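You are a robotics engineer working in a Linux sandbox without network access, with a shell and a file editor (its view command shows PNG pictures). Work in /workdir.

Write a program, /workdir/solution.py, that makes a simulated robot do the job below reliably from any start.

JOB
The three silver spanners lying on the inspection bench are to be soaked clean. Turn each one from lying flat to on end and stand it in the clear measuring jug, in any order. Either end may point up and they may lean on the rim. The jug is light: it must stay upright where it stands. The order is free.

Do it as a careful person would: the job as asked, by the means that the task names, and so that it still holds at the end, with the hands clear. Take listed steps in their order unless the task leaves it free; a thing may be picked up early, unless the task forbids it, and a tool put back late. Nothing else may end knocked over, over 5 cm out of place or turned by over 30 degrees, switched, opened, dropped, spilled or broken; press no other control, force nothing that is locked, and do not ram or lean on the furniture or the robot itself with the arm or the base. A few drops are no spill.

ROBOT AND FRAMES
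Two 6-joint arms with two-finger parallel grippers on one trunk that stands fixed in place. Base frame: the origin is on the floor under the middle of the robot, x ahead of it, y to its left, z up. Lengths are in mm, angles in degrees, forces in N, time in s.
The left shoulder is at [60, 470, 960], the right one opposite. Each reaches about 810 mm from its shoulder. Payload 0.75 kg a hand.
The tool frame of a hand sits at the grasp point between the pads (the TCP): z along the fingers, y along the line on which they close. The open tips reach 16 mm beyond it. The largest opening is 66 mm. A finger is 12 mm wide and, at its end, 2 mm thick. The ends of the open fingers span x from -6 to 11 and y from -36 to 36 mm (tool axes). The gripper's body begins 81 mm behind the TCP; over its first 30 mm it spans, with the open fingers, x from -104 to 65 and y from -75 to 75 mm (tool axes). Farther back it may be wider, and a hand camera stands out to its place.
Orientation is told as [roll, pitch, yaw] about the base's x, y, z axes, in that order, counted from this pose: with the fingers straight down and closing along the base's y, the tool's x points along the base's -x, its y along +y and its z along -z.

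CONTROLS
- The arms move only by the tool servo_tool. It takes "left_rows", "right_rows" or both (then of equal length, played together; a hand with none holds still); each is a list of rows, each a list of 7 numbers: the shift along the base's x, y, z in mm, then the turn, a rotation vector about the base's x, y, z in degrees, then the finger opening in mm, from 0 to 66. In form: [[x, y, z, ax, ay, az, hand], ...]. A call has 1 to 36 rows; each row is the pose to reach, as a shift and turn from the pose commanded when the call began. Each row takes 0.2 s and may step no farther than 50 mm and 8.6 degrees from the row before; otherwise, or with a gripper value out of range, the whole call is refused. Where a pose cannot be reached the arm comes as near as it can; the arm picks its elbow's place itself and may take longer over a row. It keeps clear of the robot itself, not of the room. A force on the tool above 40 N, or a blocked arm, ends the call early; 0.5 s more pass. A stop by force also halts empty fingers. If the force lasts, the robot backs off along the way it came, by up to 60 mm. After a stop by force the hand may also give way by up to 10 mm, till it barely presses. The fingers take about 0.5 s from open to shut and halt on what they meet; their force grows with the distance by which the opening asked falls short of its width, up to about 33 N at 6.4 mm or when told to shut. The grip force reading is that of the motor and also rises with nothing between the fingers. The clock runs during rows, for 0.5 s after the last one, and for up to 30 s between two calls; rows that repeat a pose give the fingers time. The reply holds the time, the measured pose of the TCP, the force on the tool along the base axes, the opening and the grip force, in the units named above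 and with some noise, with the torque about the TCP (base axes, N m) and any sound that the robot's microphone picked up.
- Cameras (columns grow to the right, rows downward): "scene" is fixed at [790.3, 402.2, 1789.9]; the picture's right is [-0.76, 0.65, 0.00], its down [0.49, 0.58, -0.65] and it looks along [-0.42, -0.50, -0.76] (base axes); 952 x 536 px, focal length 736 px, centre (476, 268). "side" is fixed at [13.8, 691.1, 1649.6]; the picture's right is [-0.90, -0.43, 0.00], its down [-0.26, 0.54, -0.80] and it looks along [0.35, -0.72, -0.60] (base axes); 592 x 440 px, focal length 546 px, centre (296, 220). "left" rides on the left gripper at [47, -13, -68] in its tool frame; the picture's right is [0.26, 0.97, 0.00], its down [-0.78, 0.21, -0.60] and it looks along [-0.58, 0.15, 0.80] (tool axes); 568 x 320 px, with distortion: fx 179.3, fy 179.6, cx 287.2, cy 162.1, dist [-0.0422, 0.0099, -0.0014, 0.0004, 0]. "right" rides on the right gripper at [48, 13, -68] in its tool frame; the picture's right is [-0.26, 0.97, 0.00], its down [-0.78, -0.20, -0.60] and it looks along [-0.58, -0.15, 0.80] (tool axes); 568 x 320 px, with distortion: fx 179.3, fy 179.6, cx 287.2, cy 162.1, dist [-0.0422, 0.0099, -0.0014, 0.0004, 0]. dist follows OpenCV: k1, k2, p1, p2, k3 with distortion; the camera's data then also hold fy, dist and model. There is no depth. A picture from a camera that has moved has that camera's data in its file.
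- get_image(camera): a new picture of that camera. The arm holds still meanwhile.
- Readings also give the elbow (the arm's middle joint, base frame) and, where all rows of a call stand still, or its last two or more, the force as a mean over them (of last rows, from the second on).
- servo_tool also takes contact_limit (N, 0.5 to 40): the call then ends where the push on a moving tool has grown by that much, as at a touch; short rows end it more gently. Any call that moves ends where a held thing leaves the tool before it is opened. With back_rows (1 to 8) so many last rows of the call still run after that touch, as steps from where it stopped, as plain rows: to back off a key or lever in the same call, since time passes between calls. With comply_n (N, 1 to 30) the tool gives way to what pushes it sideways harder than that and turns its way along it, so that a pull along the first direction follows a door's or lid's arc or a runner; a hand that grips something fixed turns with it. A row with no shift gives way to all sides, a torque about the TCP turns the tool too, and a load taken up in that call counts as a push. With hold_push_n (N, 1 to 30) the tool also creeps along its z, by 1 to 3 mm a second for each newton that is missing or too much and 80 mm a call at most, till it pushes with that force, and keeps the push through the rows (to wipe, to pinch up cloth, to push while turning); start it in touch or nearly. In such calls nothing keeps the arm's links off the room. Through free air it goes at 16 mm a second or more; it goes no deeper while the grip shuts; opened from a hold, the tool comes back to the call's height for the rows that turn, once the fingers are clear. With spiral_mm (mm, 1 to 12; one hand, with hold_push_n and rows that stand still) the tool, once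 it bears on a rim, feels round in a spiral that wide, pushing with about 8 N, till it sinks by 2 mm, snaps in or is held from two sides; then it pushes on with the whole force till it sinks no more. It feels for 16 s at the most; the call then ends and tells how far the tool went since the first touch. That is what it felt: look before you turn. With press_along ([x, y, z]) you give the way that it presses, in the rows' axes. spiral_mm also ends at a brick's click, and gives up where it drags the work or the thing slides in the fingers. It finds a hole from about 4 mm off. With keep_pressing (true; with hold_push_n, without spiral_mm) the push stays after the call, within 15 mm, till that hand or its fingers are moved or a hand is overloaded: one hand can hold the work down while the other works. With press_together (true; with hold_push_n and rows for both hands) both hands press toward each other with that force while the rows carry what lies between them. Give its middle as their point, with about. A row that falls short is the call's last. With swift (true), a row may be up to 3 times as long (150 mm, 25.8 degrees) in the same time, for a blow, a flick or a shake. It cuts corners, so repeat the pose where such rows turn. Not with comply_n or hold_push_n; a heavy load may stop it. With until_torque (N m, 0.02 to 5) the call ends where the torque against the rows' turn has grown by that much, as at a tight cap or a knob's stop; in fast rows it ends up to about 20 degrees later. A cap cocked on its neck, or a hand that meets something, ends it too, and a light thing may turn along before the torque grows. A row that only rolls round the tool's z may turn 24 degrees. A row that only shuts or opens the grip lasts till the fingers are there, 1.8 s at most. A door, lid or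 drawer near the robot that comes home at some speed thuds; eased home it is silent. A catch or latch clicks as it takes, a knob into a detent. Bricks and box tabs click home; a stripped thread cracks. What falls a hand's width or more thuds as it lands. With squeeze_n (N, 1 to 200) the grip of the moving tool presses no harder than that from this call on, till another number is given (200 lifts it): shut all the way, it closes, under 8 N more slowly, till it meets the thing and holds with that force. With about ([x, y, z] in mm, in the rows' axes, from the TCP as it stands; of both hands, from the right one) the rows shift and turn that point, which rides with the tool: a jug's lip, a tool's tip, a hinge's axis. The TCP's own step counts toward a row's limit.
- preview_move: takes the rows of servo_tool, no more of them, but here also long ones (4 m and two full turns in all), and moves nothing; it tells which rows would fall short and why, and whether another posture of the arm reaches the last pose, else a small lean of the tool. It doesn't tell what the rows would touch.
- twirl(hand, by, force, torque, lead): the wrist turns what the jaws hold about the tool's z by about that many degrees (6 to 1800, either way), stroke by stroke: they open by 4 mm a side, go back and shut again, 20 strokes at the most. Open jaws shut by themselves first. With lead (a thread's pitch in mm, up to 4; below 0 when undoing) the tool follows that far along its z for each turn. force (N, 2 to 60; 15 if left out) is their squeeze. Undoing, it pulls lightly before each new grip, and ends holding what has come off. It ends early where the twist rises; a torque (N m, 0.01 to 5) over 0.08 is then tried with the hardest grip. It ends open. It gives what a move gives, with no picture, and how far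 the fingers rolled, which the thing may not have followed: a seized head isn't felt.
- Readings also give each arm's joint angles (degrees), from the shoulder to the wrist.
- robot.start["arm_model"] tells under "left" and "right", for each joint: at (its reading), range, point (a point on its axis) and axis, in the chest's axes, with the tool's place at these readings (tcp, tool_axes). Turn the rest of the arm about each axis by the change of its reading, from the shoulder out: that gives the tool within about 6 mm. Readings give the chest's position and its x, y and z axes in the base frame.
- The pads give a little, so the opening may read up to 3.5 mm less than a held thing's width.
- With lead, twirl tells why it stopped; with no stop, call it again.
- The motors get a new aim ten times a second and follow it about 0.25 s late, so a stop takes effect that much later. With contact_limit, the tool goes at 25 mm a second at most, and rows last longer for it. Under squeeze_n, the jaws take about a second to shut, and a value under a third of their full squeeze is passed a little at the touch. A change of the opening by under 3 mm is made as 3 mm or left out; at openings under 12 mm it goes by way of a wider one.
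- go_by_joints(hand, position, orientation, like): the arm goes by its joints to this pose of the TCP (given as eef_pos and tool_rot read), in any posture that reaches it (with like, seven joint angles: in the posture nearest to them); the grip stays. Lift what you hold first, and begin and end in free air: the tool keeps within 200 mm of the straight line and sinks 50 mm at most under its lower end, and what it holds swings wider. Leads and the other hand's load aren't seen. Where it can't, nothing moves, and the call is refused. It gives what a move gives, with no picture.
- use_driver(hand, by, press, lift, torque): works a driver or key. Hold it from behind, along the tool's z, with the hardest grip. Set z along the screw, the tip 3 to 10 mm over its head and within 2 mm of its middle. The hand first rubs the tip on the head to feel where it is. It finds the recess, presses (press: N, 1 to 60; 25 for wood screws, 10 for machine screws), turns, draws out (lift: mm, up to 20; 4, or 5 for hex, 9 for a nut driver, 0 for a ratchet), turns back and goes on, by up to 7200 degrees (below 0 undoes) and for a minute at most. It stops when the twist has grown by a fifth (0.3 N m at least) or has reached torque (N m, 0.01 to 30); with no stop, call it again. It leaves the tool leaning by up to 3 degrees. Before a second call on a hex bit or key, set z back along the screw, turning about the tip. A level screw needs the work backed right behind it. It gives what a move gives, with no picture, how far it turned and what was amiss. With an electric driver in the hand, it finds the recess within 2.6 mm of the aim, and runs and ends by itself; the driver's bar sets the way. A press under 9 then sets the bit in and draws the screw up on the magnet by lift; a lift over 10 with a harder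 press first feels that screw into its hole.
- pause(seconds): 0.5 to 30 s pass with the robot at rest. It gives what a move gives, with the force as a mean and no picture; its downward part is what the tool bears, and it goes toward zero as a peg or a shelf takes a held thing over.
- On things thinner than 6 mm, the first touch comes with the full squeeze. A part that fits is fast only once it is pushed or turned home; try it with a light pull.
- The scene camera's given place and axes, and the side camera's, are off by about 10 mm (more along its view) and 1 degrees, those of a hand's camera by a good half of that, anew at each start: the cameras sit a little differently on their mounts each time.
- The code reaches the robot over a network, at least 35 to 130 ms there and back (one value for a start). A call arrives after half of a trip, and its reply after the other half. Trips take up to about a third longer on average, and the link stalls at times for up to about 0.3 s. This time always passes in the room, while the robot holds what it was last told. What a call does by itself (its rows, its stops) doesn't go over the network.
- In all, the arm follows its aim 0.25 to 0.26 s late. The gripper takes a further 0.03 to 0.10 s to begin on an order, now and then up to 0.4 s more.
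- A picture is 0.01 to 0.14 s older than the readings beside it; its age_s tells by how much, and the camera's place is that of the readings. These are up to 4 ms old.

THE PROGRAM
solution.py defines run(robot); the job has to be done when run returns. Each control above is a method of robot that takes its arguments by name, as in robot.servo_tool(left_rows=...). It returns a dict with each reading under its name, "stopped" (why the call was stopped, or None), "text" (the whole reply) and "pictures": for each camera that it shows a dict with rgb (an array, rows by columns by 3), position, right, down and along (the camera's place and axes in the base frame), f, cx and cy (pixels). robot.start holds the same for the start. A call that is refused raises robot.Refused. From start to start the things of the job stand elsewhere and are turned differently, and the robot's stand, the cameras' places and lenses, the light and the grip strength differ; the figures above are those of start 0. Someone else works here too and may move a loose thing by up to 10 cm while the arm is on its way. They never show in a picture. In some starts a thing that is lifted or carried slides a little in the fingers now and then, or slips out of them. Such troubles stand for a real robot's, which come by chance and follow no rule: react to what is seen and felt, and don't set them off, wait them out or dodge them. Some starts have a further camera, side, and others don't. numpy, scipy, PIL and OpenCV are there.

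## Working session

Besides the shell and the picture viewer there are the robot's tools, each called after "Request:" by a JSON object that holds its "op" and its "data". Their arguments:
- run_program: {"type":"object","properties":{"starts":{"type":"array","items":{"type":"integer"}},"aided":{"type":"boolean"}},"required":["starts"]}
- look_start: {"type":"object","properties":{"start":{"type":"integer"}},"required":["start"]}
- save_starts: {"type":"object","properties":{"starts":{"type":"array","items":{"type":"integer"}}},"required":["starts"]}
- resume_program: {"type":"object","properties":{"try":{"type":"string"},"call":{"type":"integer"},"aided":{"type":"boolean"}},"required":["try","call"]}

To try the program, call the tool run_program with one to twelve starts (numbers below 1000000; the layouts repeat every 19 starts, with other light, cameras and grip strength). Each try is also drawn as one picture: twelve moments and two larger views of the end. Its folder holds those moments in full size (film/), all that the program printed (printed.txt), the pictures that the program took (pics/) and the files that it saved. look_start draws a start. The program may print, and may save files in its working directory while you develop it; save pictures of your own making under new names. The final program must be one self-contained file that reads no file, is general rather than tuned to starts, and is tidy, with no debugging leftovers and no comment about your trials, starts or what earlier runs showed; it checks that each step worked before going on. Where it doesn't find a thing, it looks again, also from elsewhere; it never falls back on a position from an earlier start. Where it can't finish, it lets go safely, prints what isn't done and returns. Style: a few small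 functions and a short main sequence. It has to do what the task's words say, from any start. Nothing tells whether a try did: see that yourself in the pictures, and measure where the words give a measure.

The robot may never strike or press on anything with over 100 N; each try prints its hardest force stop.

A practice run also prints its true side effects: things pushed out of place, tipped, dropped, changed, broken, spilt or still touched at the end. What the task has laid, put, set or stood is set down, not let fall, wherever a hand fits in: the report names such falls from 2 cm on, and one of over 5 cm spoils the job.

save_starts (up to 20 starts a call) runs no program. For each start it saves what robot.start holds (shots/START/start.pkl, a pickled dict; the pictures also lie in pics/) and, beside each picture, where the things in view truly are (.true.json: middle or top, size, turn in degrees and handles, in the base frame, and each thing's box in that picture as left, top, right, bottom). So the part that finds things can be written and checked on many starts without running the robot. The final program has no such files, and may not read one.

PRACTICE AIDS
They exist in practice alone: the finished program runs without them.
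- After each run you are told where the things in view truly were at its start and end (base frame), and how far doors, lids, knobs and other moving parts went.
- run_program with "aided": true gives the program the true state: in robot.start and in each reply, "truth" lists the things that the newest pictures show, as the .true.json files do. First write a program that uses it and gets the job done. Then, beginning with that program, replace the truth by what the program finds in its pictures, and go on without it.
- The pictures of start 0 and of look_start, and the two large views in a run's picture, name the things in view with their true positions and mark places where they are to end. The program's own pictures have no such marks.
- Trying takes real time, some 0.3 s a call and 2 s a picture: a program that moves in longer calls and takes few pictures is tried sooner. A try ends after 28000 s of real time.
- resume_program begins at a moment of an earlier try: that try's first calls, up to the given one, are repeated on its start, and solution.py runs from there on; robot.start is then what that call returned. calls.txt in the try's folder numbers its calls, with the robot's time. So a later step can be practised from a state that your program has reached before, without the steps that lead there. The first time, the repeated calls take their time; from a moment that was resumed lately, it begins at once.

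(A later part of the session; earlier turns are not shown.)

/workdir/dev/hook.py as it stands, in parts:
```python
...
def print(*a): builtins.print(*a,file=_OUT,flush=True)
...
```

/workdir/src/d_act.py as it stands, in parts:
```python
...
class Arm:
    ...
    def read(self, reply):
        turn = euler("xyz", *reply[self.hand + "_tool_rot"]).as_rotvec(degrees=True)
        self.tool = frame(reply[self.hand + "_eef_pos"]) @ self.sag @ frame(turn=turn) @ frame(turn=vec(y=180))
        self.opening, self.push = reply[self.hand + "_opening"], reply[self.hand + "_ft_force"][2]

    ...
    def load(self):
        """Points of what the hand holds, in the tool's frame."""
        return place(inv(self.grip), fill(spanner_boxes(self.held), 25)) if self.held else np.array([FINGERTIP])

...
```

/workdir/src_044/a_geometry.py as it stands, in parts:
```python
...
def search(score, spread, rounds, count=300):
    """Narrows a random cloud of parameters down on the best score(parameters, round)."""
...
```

View /workdir/runs/045_start408/film.png

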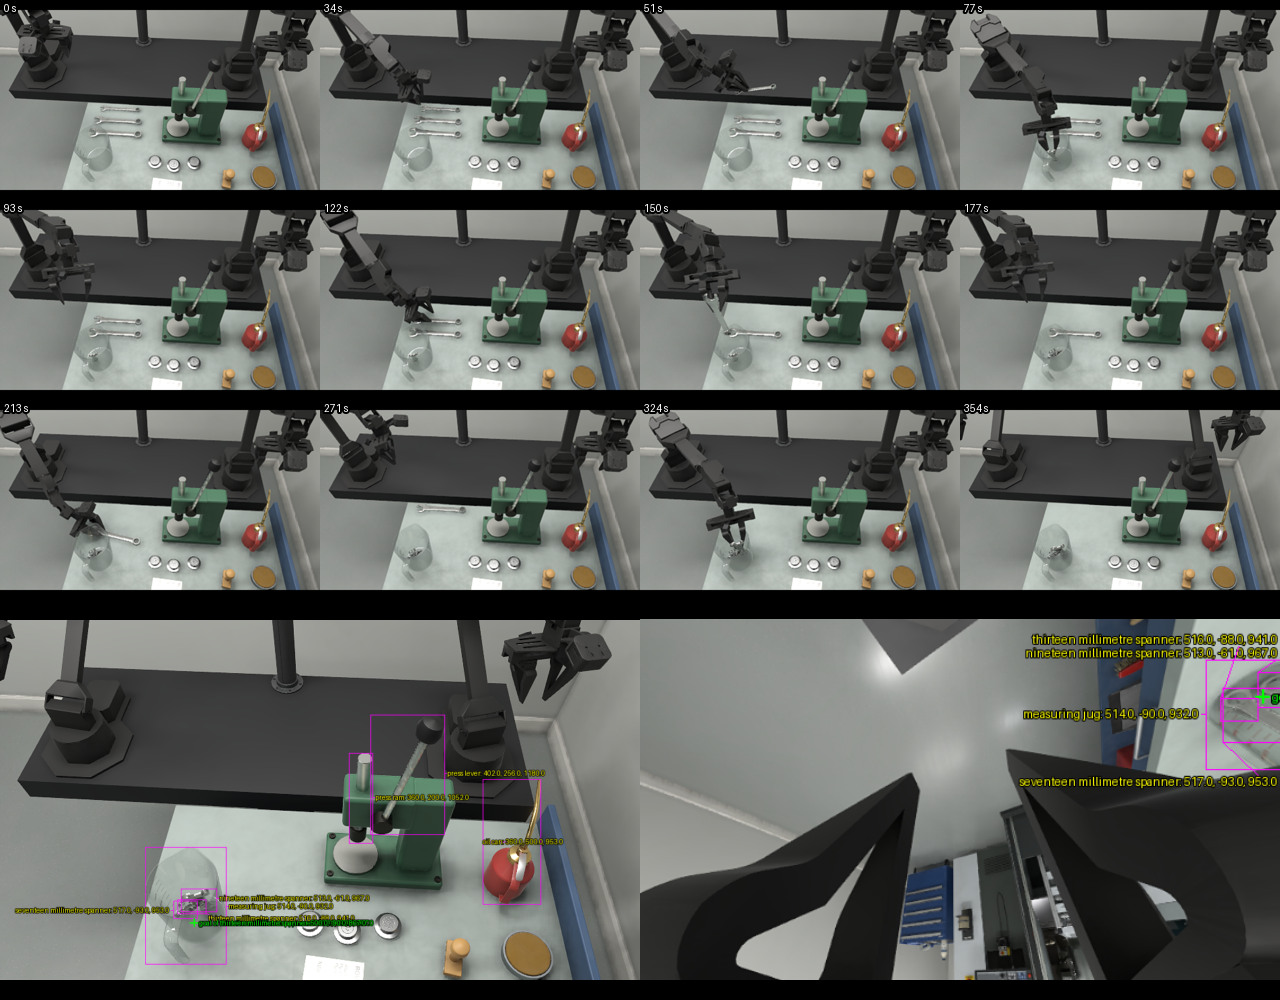

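View /workdir/runs/045_start400/film.png

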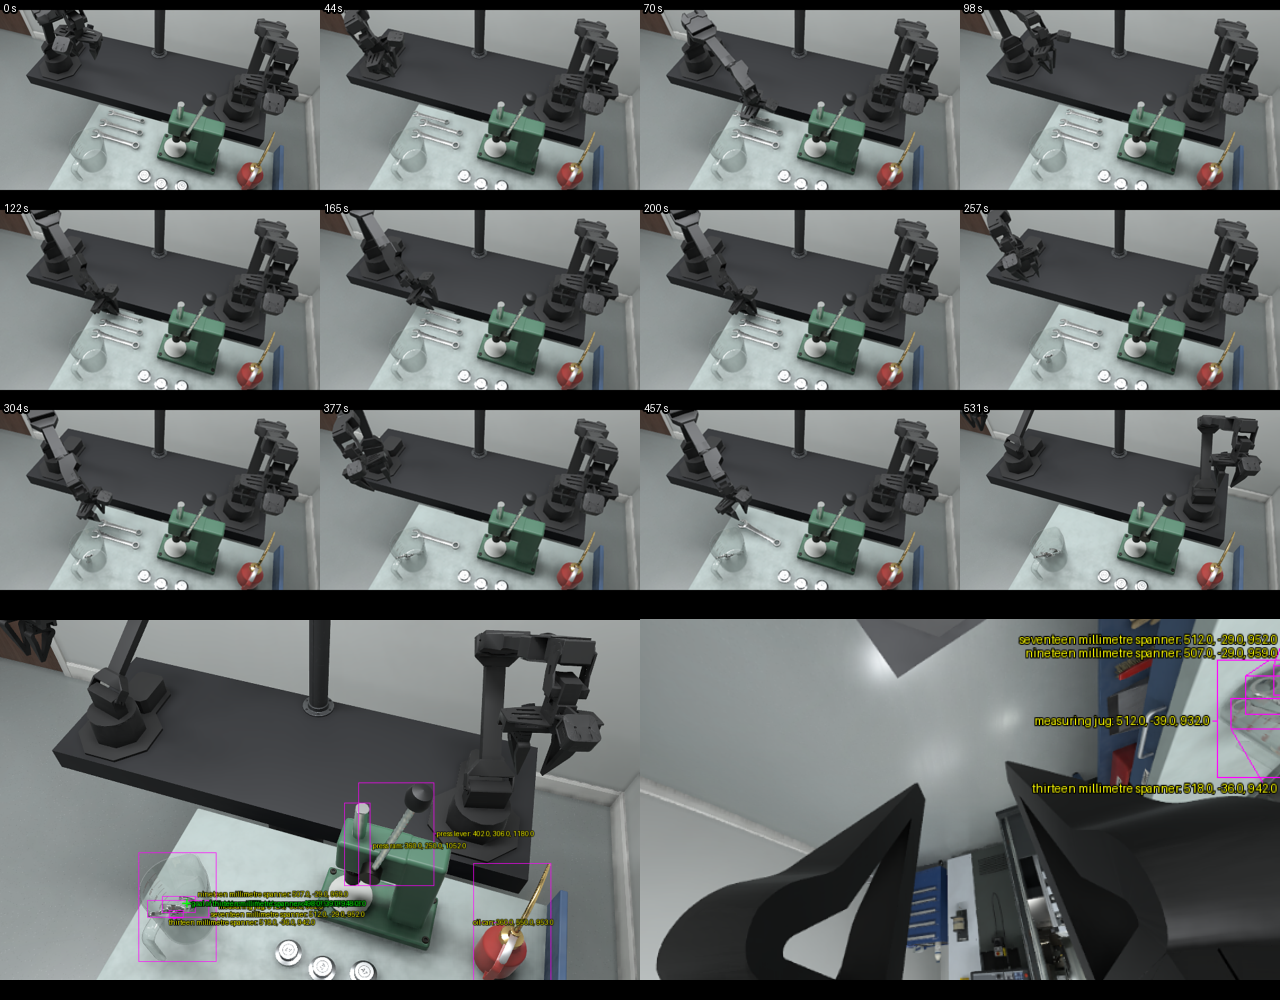

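```bash
cd /workdir && ls runs/045_start408 runs/045_start408/film && tail -32 runs/045_start408/calls.txt | cut -c1-220; ls runs/045_start408/pics | tail -14
```

```text
runs/045_start408:
calls.txt
film
film.png
pics
printed.txt
solution.py

runs/045_start408/film:
00_0s.png
01_34s.png
02_51s.png
03_77s.png
04_93s.png
05_122s.png
06_150s.png
07_177s.png
08_213s.png
09_271s.png
10_324s.png
11_354s.png
147 307.3 s servo_tool
148 308.3 s servo_tool
149 309.4 s servo_tool
150 309.4 s get_image
151 314.4 s servo_tool
152 315.4 s servo_tool
153 315.5 s get_image
154 317.9 s servo_tool
155 318.7 s servo_tool
156 320.5 s servo_tool
157 321.9 s servo_tool
158 323.7 s servo_tool
159 325.1 s servo_tool
160 325.9 s servo_tool
161 327.1 s servo_tool
162 328.9 s servo_tool
163 330.1 s servo_tool
164 333.5 s servo_tool
165 334.7 s servo_tool
166 337.4 s servo_tool
167 338.4 s servo_tool
168 339.6 s servo_tool
169 339.6 s get_image
170 346.1 s servo_tool
171 347.1 s servo_tool
172 350.1 s servo_tool
173 352.0 s servo_tool
174 353.6 s servo_tool
175 353.7 s get_image
176 353.9 s get_image
177 354.0 s get_image
178 354.1 s get_image
180_right.json
180_right.png
183_right.json
183_right.png
200_right.json
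200_right.png
207_scene.json
207_scene.png
208_side.json
208_side.png
209_right.json
209_right.png
210_left.json
210_left.png
```

```bash
cd /workdir && cat > dev/ends.py <<'E'
import sys,glob,os,cv2,numpy as np
tiles=[]
for d in sorted(glob.glob(f'/workdir/runs/{sys.argv[1]}_*')):
    ps=sorted(glob.glob(d+'/pics/*.png'))
    i=max(k for k,p in enumerate(ps) if 'scene' in p)
    im=cv2.imread(ps[i-1]);cv2.putText(im,d.split('start')[-1],(5,22),0,0.8,(0,255,255),2);tiles.append(im[:,30:-30].copy());cv2.putText(tiles[-1],d.split('start')[-1],(5,50),0,0.8,(0,255,255),2)
while len(tiles)%3:tiles.append(tiles[0]*0)
cv2.imwrite('/tmp/ends.png',np.vstack([np.hstack(tiles[i:i+3]) for i in range(0,len(tiles),3)]))
E
python3 dev/ends.py 045
```

```text
(no output)
```

View /tmp/ends.png

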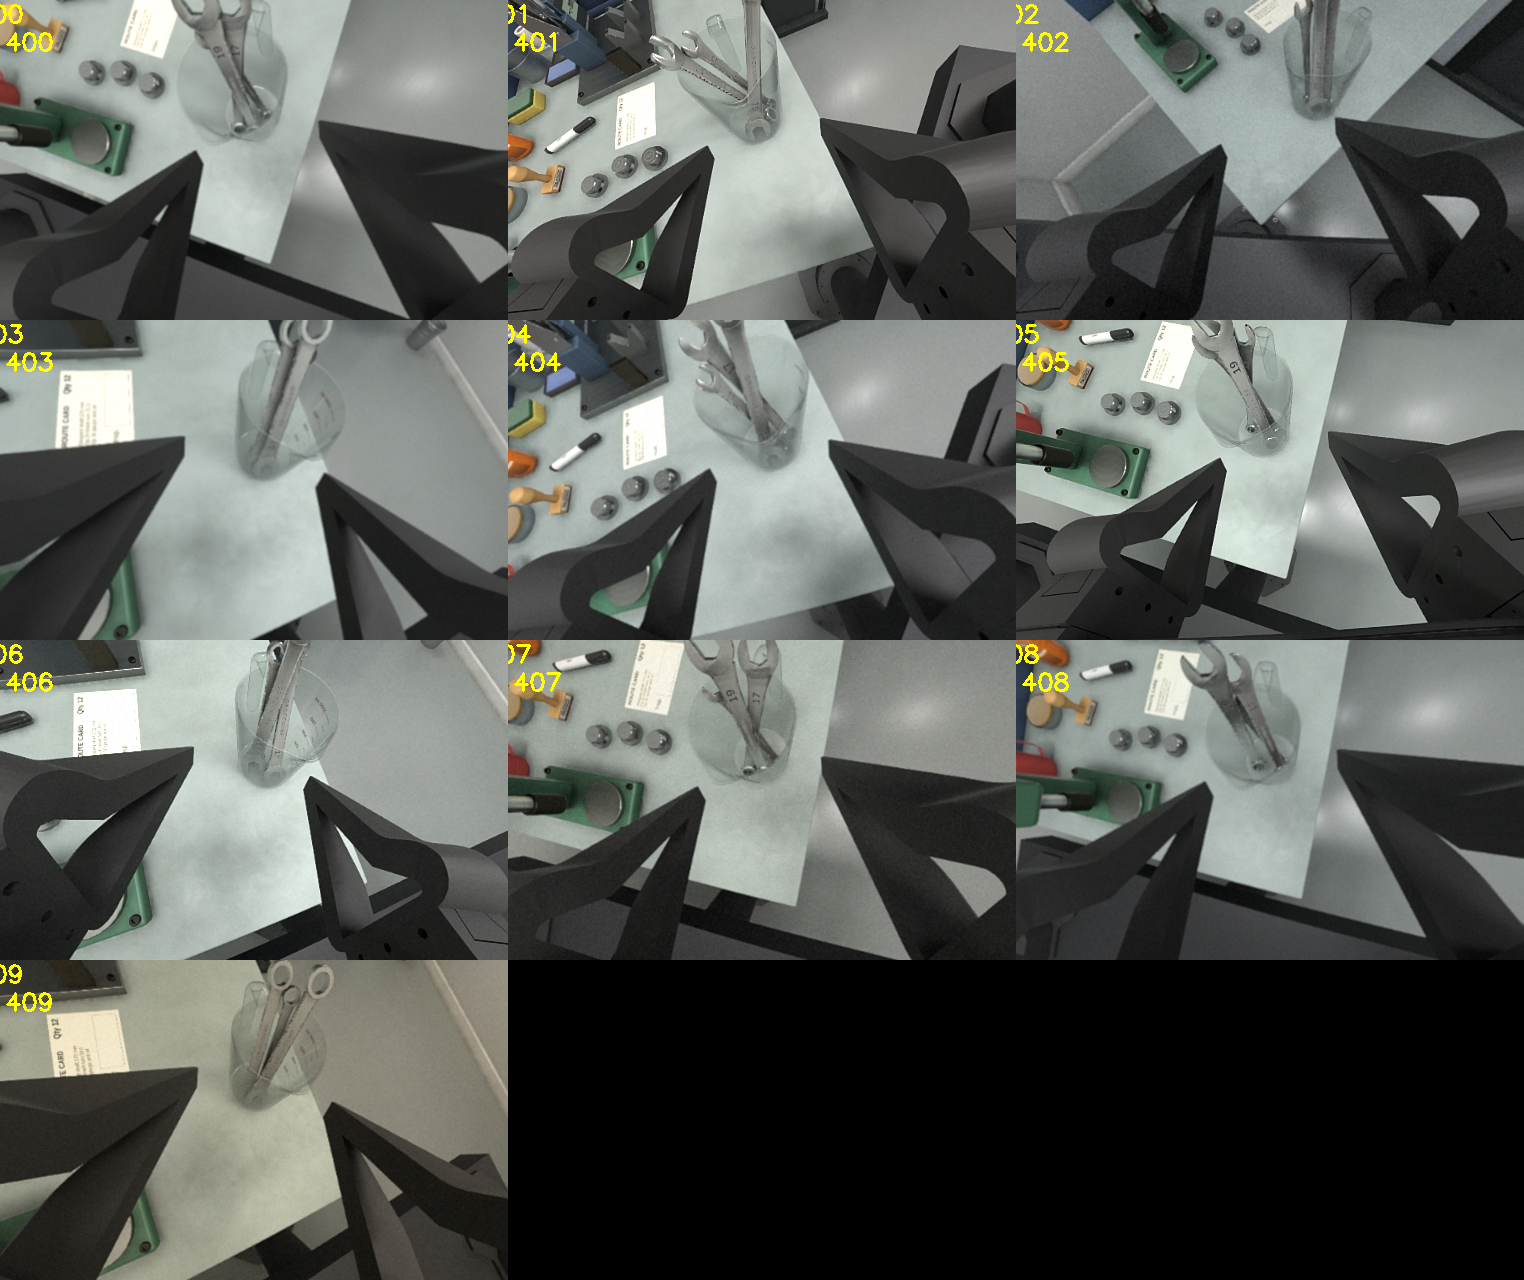

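```bash
cd /workdir && cat > /tmp/j.py <<'E'
import glob,re,pickle,numpy as np,collections,sys
tot=collections.defaultdict(list)
for d in sorted(sum((glob.glob(f'/workdir/runs/{r}_*') for r in sys.argv[1:]),[])):
    try:L=open(d+'/out.txt').read().split('\n')
    except: continue
    try:
        log=pickle.load(open(d+'/log.pkl','rb'));J=next(l['truth']['measuring'] for l in log if 'measuring' in l['truth'])
    except Exception as e: continue
    ax=lambda c,y:np.array(c[:2])-15*np.array([np.cos(np.radians(y)),np.sin(np.radians(y))])
    p0=p=ax(np.int32(J['centre']),J['yaw']);y0=y=J['yaw'];o=[]
    for l in L:
        m=re.search(r'\[measu \[([^]]*)\] y(-?\d+) t([\d.]+)',l)
        if m:
            y=float(m[2]);q=ax(np.array(m[1].split(),float),y);s=np.linalg.norm(q-p);p=q
            w=l.split()[2];tot[w].append(s)
            if s>3:o.append(f"{l.split()[0]}{w}:{s:.0f}")
    print(d.split('/')[-1].replace('_start',':'),f"{np.linalg.norm(p-p0):.0f}mm {y-y0:.0f}deg",' '.join(o))
for k,v in tot.items():print(k,len(v),round(sum(v)),round(max(v)))
E
python3 /tmp/j.py 036 037 038 039 040 041 043 044
```

```text
036:338 0mm 0deg 
036:339 0mm 0deg 
036:340 0mm 0deg 
036:341 5mm 4deg #123lower/seat:3
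036:342 0mm 0deg 
036:343 53mm 8deg #178stand/lower:17 #198stand/lower:10 #199stand/lower:6 #200stand/lower:25
036:344 0mm 0deg 
036:345 0mm 0deg 
036:346 4mm 1deg #39stand/withdraw:4
036:347 0mm 0deg 
036:348 0mm 0deg 
036:351 3mm 2deg #82withdraw/set_jaws:3
037:346 6mm -1deg #58stand/withdraw:3
039:346 0mm 0deg 
040:346 2mm -1deg 
041:343 0mm 0deg 
041:352 0mm 0deg 
041:353 5mm -5deg #81withdraw/set_jaws:5
041:354 0mm 0deg 
041:355 0mm 0deg 
041:356 0mm 0deg 
041:357 4mm -3deg #81withdraw/set_jaws:4
041:358 4mm 1deg 
043:359 9mm -5deg #36withdraw/set_jaws:4 #176withdraw/set_jaws:5
043:360 0mm 0deg 
043:361 3mm -3deg #151withdraw/set_jaws:3
043:362 12mm -5deg #98lower/seat:7 #101withdraw/set_jaws:4
043:363 22mm 3deg #138lower/seat:22
043:364 0mm 0deg 
043:365 0mm 0deg 
043:366 0mm 0deg 
044:311 1mm 0deg 
044:338 3mm -2deg #148withdraw/set_jaws:3
044:360 0mm 0deg 
044:367 5mm 4deg #89withdraw/set_jaws:5
044:368 0mm 0deg 
044:369 6mm -2deg #84withdraw/set_jaws:4
044:370 19mm -10deg #79lower/seat:3 #81lower/seat:7 #83withdraw/set_jaws:4 #84stand/withdraw:7
044:371 0mm 0deg 
lower/seat 16 61 22
stand/withdraw 6 19 7
stand/lower 8 67 25
withdraw/set_jaws 13 48 5
```

```bash
cd /workdir && cp solution.py /tmp/sol_045.py && grep -nE '^.{121,}' src/*.py | sed 's/src\///; s/_[a-z]*\.py//' | awk '{print length($0), $0}'; cat dev/ed.py; python3 - <<'E'
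import ast,re
s=open('/workdir/solution.py').read();t=ast.parse(s)
names=[n.name for n in ast.walk(t) if isinstance(n,(ast.FunctionDef,ast.ClassDef))]+[x.id for n in t.body if isinstance(n,ast.Assign) for x in ast.walk(n.targets[0]) if isinstance(x,ast.Name)]
print('once',[n for n in names if len(re.findall(r'\b'+n+r'\b',s))<2])
top={n.name for n in t.body if isinstance(n,ast.FunctionDef)}
for f in ast.walk(t):
    if isinstance(f,ast.FunctionDef):
        st={x.id for x in ast.walk(f) if isinstance(x,ast.Name) and isinstance(x.ctx,ast.Store)}|{a.arg for a in f.args.args}
        ld={x.id for x in ast.walk(f) if isinstance(x,ast.Name) and isinstance(x.ctx,ast.Load)}
        if st&top or st-ld-{'_','self'}:print(f.name,'shadows',st&top,'unused',st-ld-{'_','self'})
print(sorted(((f.end_lineno-f.lineno+1,f.name) for f in ast.walk(t) if isinstance(f,ast.FunctionDef)),reverse=True)[:12])
E
```

```text
126 a:90:    """Spanners with the fork (end 1) or the ring (end -1) toward up, the other end at foot and their z toward facing."""
128 b:69:        self.edges = np.dstack([gy * gy - gx * gx, -2 * gx * gy]) / (power + 8 * np.percentile(power, 30) + 0.3)[..., None]
141 b:73:        x, y, z = np.moveaxis(np.float32(inv(self.pose) @ poses)[..., :3, :] @ np.float32(np.c_[points, np.ones(len(points))].T), -2, 0)
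128 b:111:        steel = np.clip(0.6 - np.mean(np.tanh(inside[..., 1]), 1, keepdims=True), 0, 1) * (ground[:, :1, 1] < PRESS_GREEN)
136 b:118:            self.blurred[blur] = cv2.GaussianBlur(self.edges, (0, 0), blur) - 0.7 * cv2.GaussianBlur(self.edges, (0, 0), 3 * blur)
131 b:123:        return by_part((seen[..., 0] * (du * du - dv * dv) + seen[..., 1] * 2 * du * dv) / (du * du + dv * dv + 1e-6), parts)
134 b:154:    """A spanner on its edge shows as a streak with bare bench all round, like that at its former place; gives (score, pose)."""
135 b:159:    seeds = [line @ frame(grid(range(-60, 61, 6), (-2, 2), [0])) for line in find_lines(view) if norm(spot(line - former)) < 250]
146 b:197:            x, score = search(lambda x, blur: likeness(varied(side, *(x + (0, 0, 0, length)).T), blur), (6, 2, 2, 12), (2, 2, 1, 1, 1), 100)
130 b:217:    seeds = best_apart(frame(places, vec(z=bearing(to_eye))), lambda poses: all_parts(view.match(poses, outline, 2)), 8, 20)
131 b:265:        return at_rest(size, end, foot + vec(x, y), bearing(end * pose[:3, 0]) + swing, bearing(pose[:3, 2]) + swing + twist)
127 b:270:        doubt = 0.005 / blur * np.sum((x / spread) ** 2, 1) + excess(norm(foot[:2] + x[:, :2], axis=1), JUG_FOOT - 6, 20)
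127 b:278:    """Shifts and turns an outline near a pose till its parts in view lie on the picture's edges; gives (score, pose)."""
129 b:300:    votes = [np.float32(np.where(view.green > PRESS_GREEN, 1, -0.7 * (view.grey > 70)))[::4, ::4].copy() for view in views]
145 b:304:        return sum(cv2.remap(vote, *np.divide(view.project(poses, body), 4), cv2.INTER_LINEAR).mean(1) for view, vote in zip(views, votes))
135 b:309:            for i, boxes in enumerate(np.int32(np.dstack(view.project(poses, corners)) / 4 + 0.5).reshape(len(poses), -1, 8, 2)):
131 b:327:    edges = [vec([12, 7, -3, -13], side * (opening / 2 + np.array([5.5, 0, 0, 1.2])), [-4, 16, 16, -24]) for side in (1, -1)]
132 b:331:    score, fingers = best_of(fit(view, seed, outline, (2, 2, 2, 0.4, 0.4, 0.4), (1.5, 1, 1, 1, 1)) for seed in [tool, *seeds])
136 c:29:    return raised(about(spot(tool), np.degrees(np.cross(out, vec(z=height)) / np.sum(out ** 2, -1, keepdims=True))) @ tool, height)
128 c:41:    fingers = [((low, -opening / 2 - thick, back), (high, opening / 2 + thick, front)) for low, high, thick, back, front in
130 c:58:        return [f"standing the {size} mm spanner in the jug" for size in sizes] + ["finding the jug upright"] * self.jug_lost
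126 c:66:        inner, outer = (np.interp(z, (0, 125, JUG_HEIGHT), (JUG_FOOT, JUG_RIM - 1, top)) for top in (JUG_RIM, JUG_SPOUT))
128 c:71:                room = np.minimum(room, np.sqrt(sum((axis - np.clip(axis, a, b)) ** 2 for axis, a, b in zip(local, *box))))
126 c:96:                + excess(25, arm_room, 2) + sum(excess(60, norm(spot(tools) - bump, axis=1), 15) for bump in self.bumps))
134 c:116:    """The spanner's poses, as shifts from the jug: from upright over the rim down to the floor, and last at rest on the rim."""
134 c:119:    stations = (entry, 175, 0), (entry, 120, 0.2), (foot - 3 * heading(facing), 70, 0.6), (foot, 30, 0.85), (foot, JUG_FLOOR, 1)
134 c:125:    """A cost that grows as the lower head comes near the jug's wall, down on another spanner or where it was held up before."""
127 c:132:    return cost + sum(excess(20, norm(foot_of(size, poses) - spot(world.jug) - snag, axis=1), 6) for snag in world.snags)
128 c:138:    It leans well away from the hand, so that it cannot topple back, and stops short of the rim, which would rock the jug.
132 c:146:        return way_in(size, grip, foot / 4 - back[..., None] * heading(leaning + twist), foot, leaning, lean, leaning + twist)
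131 c:161:    x, value = search(score, spread, (3, 2, 1, 1), 120) if now is None else search(score, spread, (3, 3, 2, 2, 1, 1, 1), 300)
131 c:166:    """Yields (cost, grip, goal) for shifting a spanner to where another has lain. Fingers set askew turn it as they shut."""
131 c:177:        goal = frame(share * spot(spanner - former)) @ former @ frame(turn=vec(z=180 * (former[:3, 0] @ spanner[:3, 0] < 0)))
142 c:180:        cost = max(costs.min(), tight[1:-1].max()) + tight[-1] + excess(12, gaps[-1], 1) + excess(min(gaps[0], 10), gaps[1:-1].min(), 1)
134 c:185:    """Yields (cost, hand that stands the spanner, its grip, first move), with and without a drag by one of the hands before."""
138 c:189:    drags = [(cost + 3 * i, hand, grip, goal) for i, hand in enumerate(hands) for cost, grip, goal in plan_drags(world, hand, size)]
136 c:201:    """The next move, as (hand, size, grip, goal). With a goal, the spanner is first to be laid there, where it is easier to take.
133 c:247:    cost = 40 * unseen(arm, tools, world.lying[size], spanner_outline(size)) + 8 * unlike + 9 * np.sum(tools[:, :2, 2] ** 2, 1)
136 c:264:    """A cost that grows as a load is carried high, or away from the middle of the things on the bench and so toward its edges."""
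139 c:274:    back, aside, height, dip, swing = grid(range(0, 241, 30), range(-180, 181, 30), range(210, 361, 30), [0, 10, 20], [0, -15, 15]).T
131 c:285:    """Tool poses that lead to the goal joint by joint, bulging out, left and up. A load goes by the straight way instead."""
134 c:306:        costs = world.cost(arm.hand, tools) + excess(np.minimum(wanted, 70), room, 10) + excess(np.minimum(wanted, 40), room, 3)
127 d:52:            self.servo([[*(spot(pose) - spot(start)), *turn_between(start, pose), self.jaws] for pose in poses[i:i + 36]])
134 d:56:        effort = np.cumsum([max(norm(spot(b) - spot(a)) / step, norm(turn_between(a, b)) / 6) for a, b in zip(route, route[1:])])
127 d:63:        return norm(spot(goal) - spot(self.tool)) < within and norm(turn_between(self.tool, goal)) < min(0.7 * within, 10)
132 d:89:        """Lets go of what is not to be held and leaves jug or bench by the way noted; only then do empty fingers open wide."""
142 d:153:        guesses = [*(self.tool @ about(vec(2, 0, 10), vec(y=[0, -8, 8, 18, 28])) @ spanner), self.tool @ spanner @ frame(turn=vec(180))]
129 d:155:        score, pose = best_of((score - 0.1 * norm(np.cross(pose[:3, 0], guesses[0][:3, 0])), pose) for score, pose in fits)
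128 d:228:    """Finds the jug anew in the hand's view and tells whether it stands upright. Its axis shows how far the hand sags."""
132 d:336:    """Sets the open fingertips on the bench astride the shank and sees how far they are off the plan, along and across it."""
127 d:392:    """Carries the spanner low to a place on the bench and lets go. One that is held on its edge is rolled over first."""
def sub(f,*pairs):
    import glob
    f=glob.glob(f'/workdir/src/{f}_*.py')[0] if len(f)==1 else f;s=open(f).read()
    for a,b in zip(pairs[::2],pairs[1::2]):
        assert s.count(a)==1,(s.count(a),a);s=s.replace(a,b)
    open(f,'w').write(s)
def func(f,name,new):
    import glob,re
    f=glob.glob(f'/workdir/src/{f}_*.py')[0];s=open(f).read()
    m=re.search(rf'^( *)def {name}\(',s,re.M);ind=m.group(1)
    e=re.search(r'\n+(?= {0,%d}\S)|\n*\Z'%len(ind),s[m.end():])
    open(f,'w').write(s[:m.start()]+new.strip('\n')+s[m.end()+e.start():] if new else s[:m.start()]+s[m.end()+e.end():])
once []
strokes shadows {'run'} unused set()
by_part shadows {'fit'} unused set()
on_bench shadows {'flat'} unused set()
contrast shadows {'fit'} unused set()
[(28, 'plan_stand'), (27, 'find_spanners'), (25, 'find_press'), (23, 'choose'), (22, 'next_step'), (22, 'line_up'), (22, 'find_streak'), (21, 'survey'), (20, 'tell_apart'), (19, 'fit'), (18, 'plan_pick'), (17, 'plan_drags')]
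```

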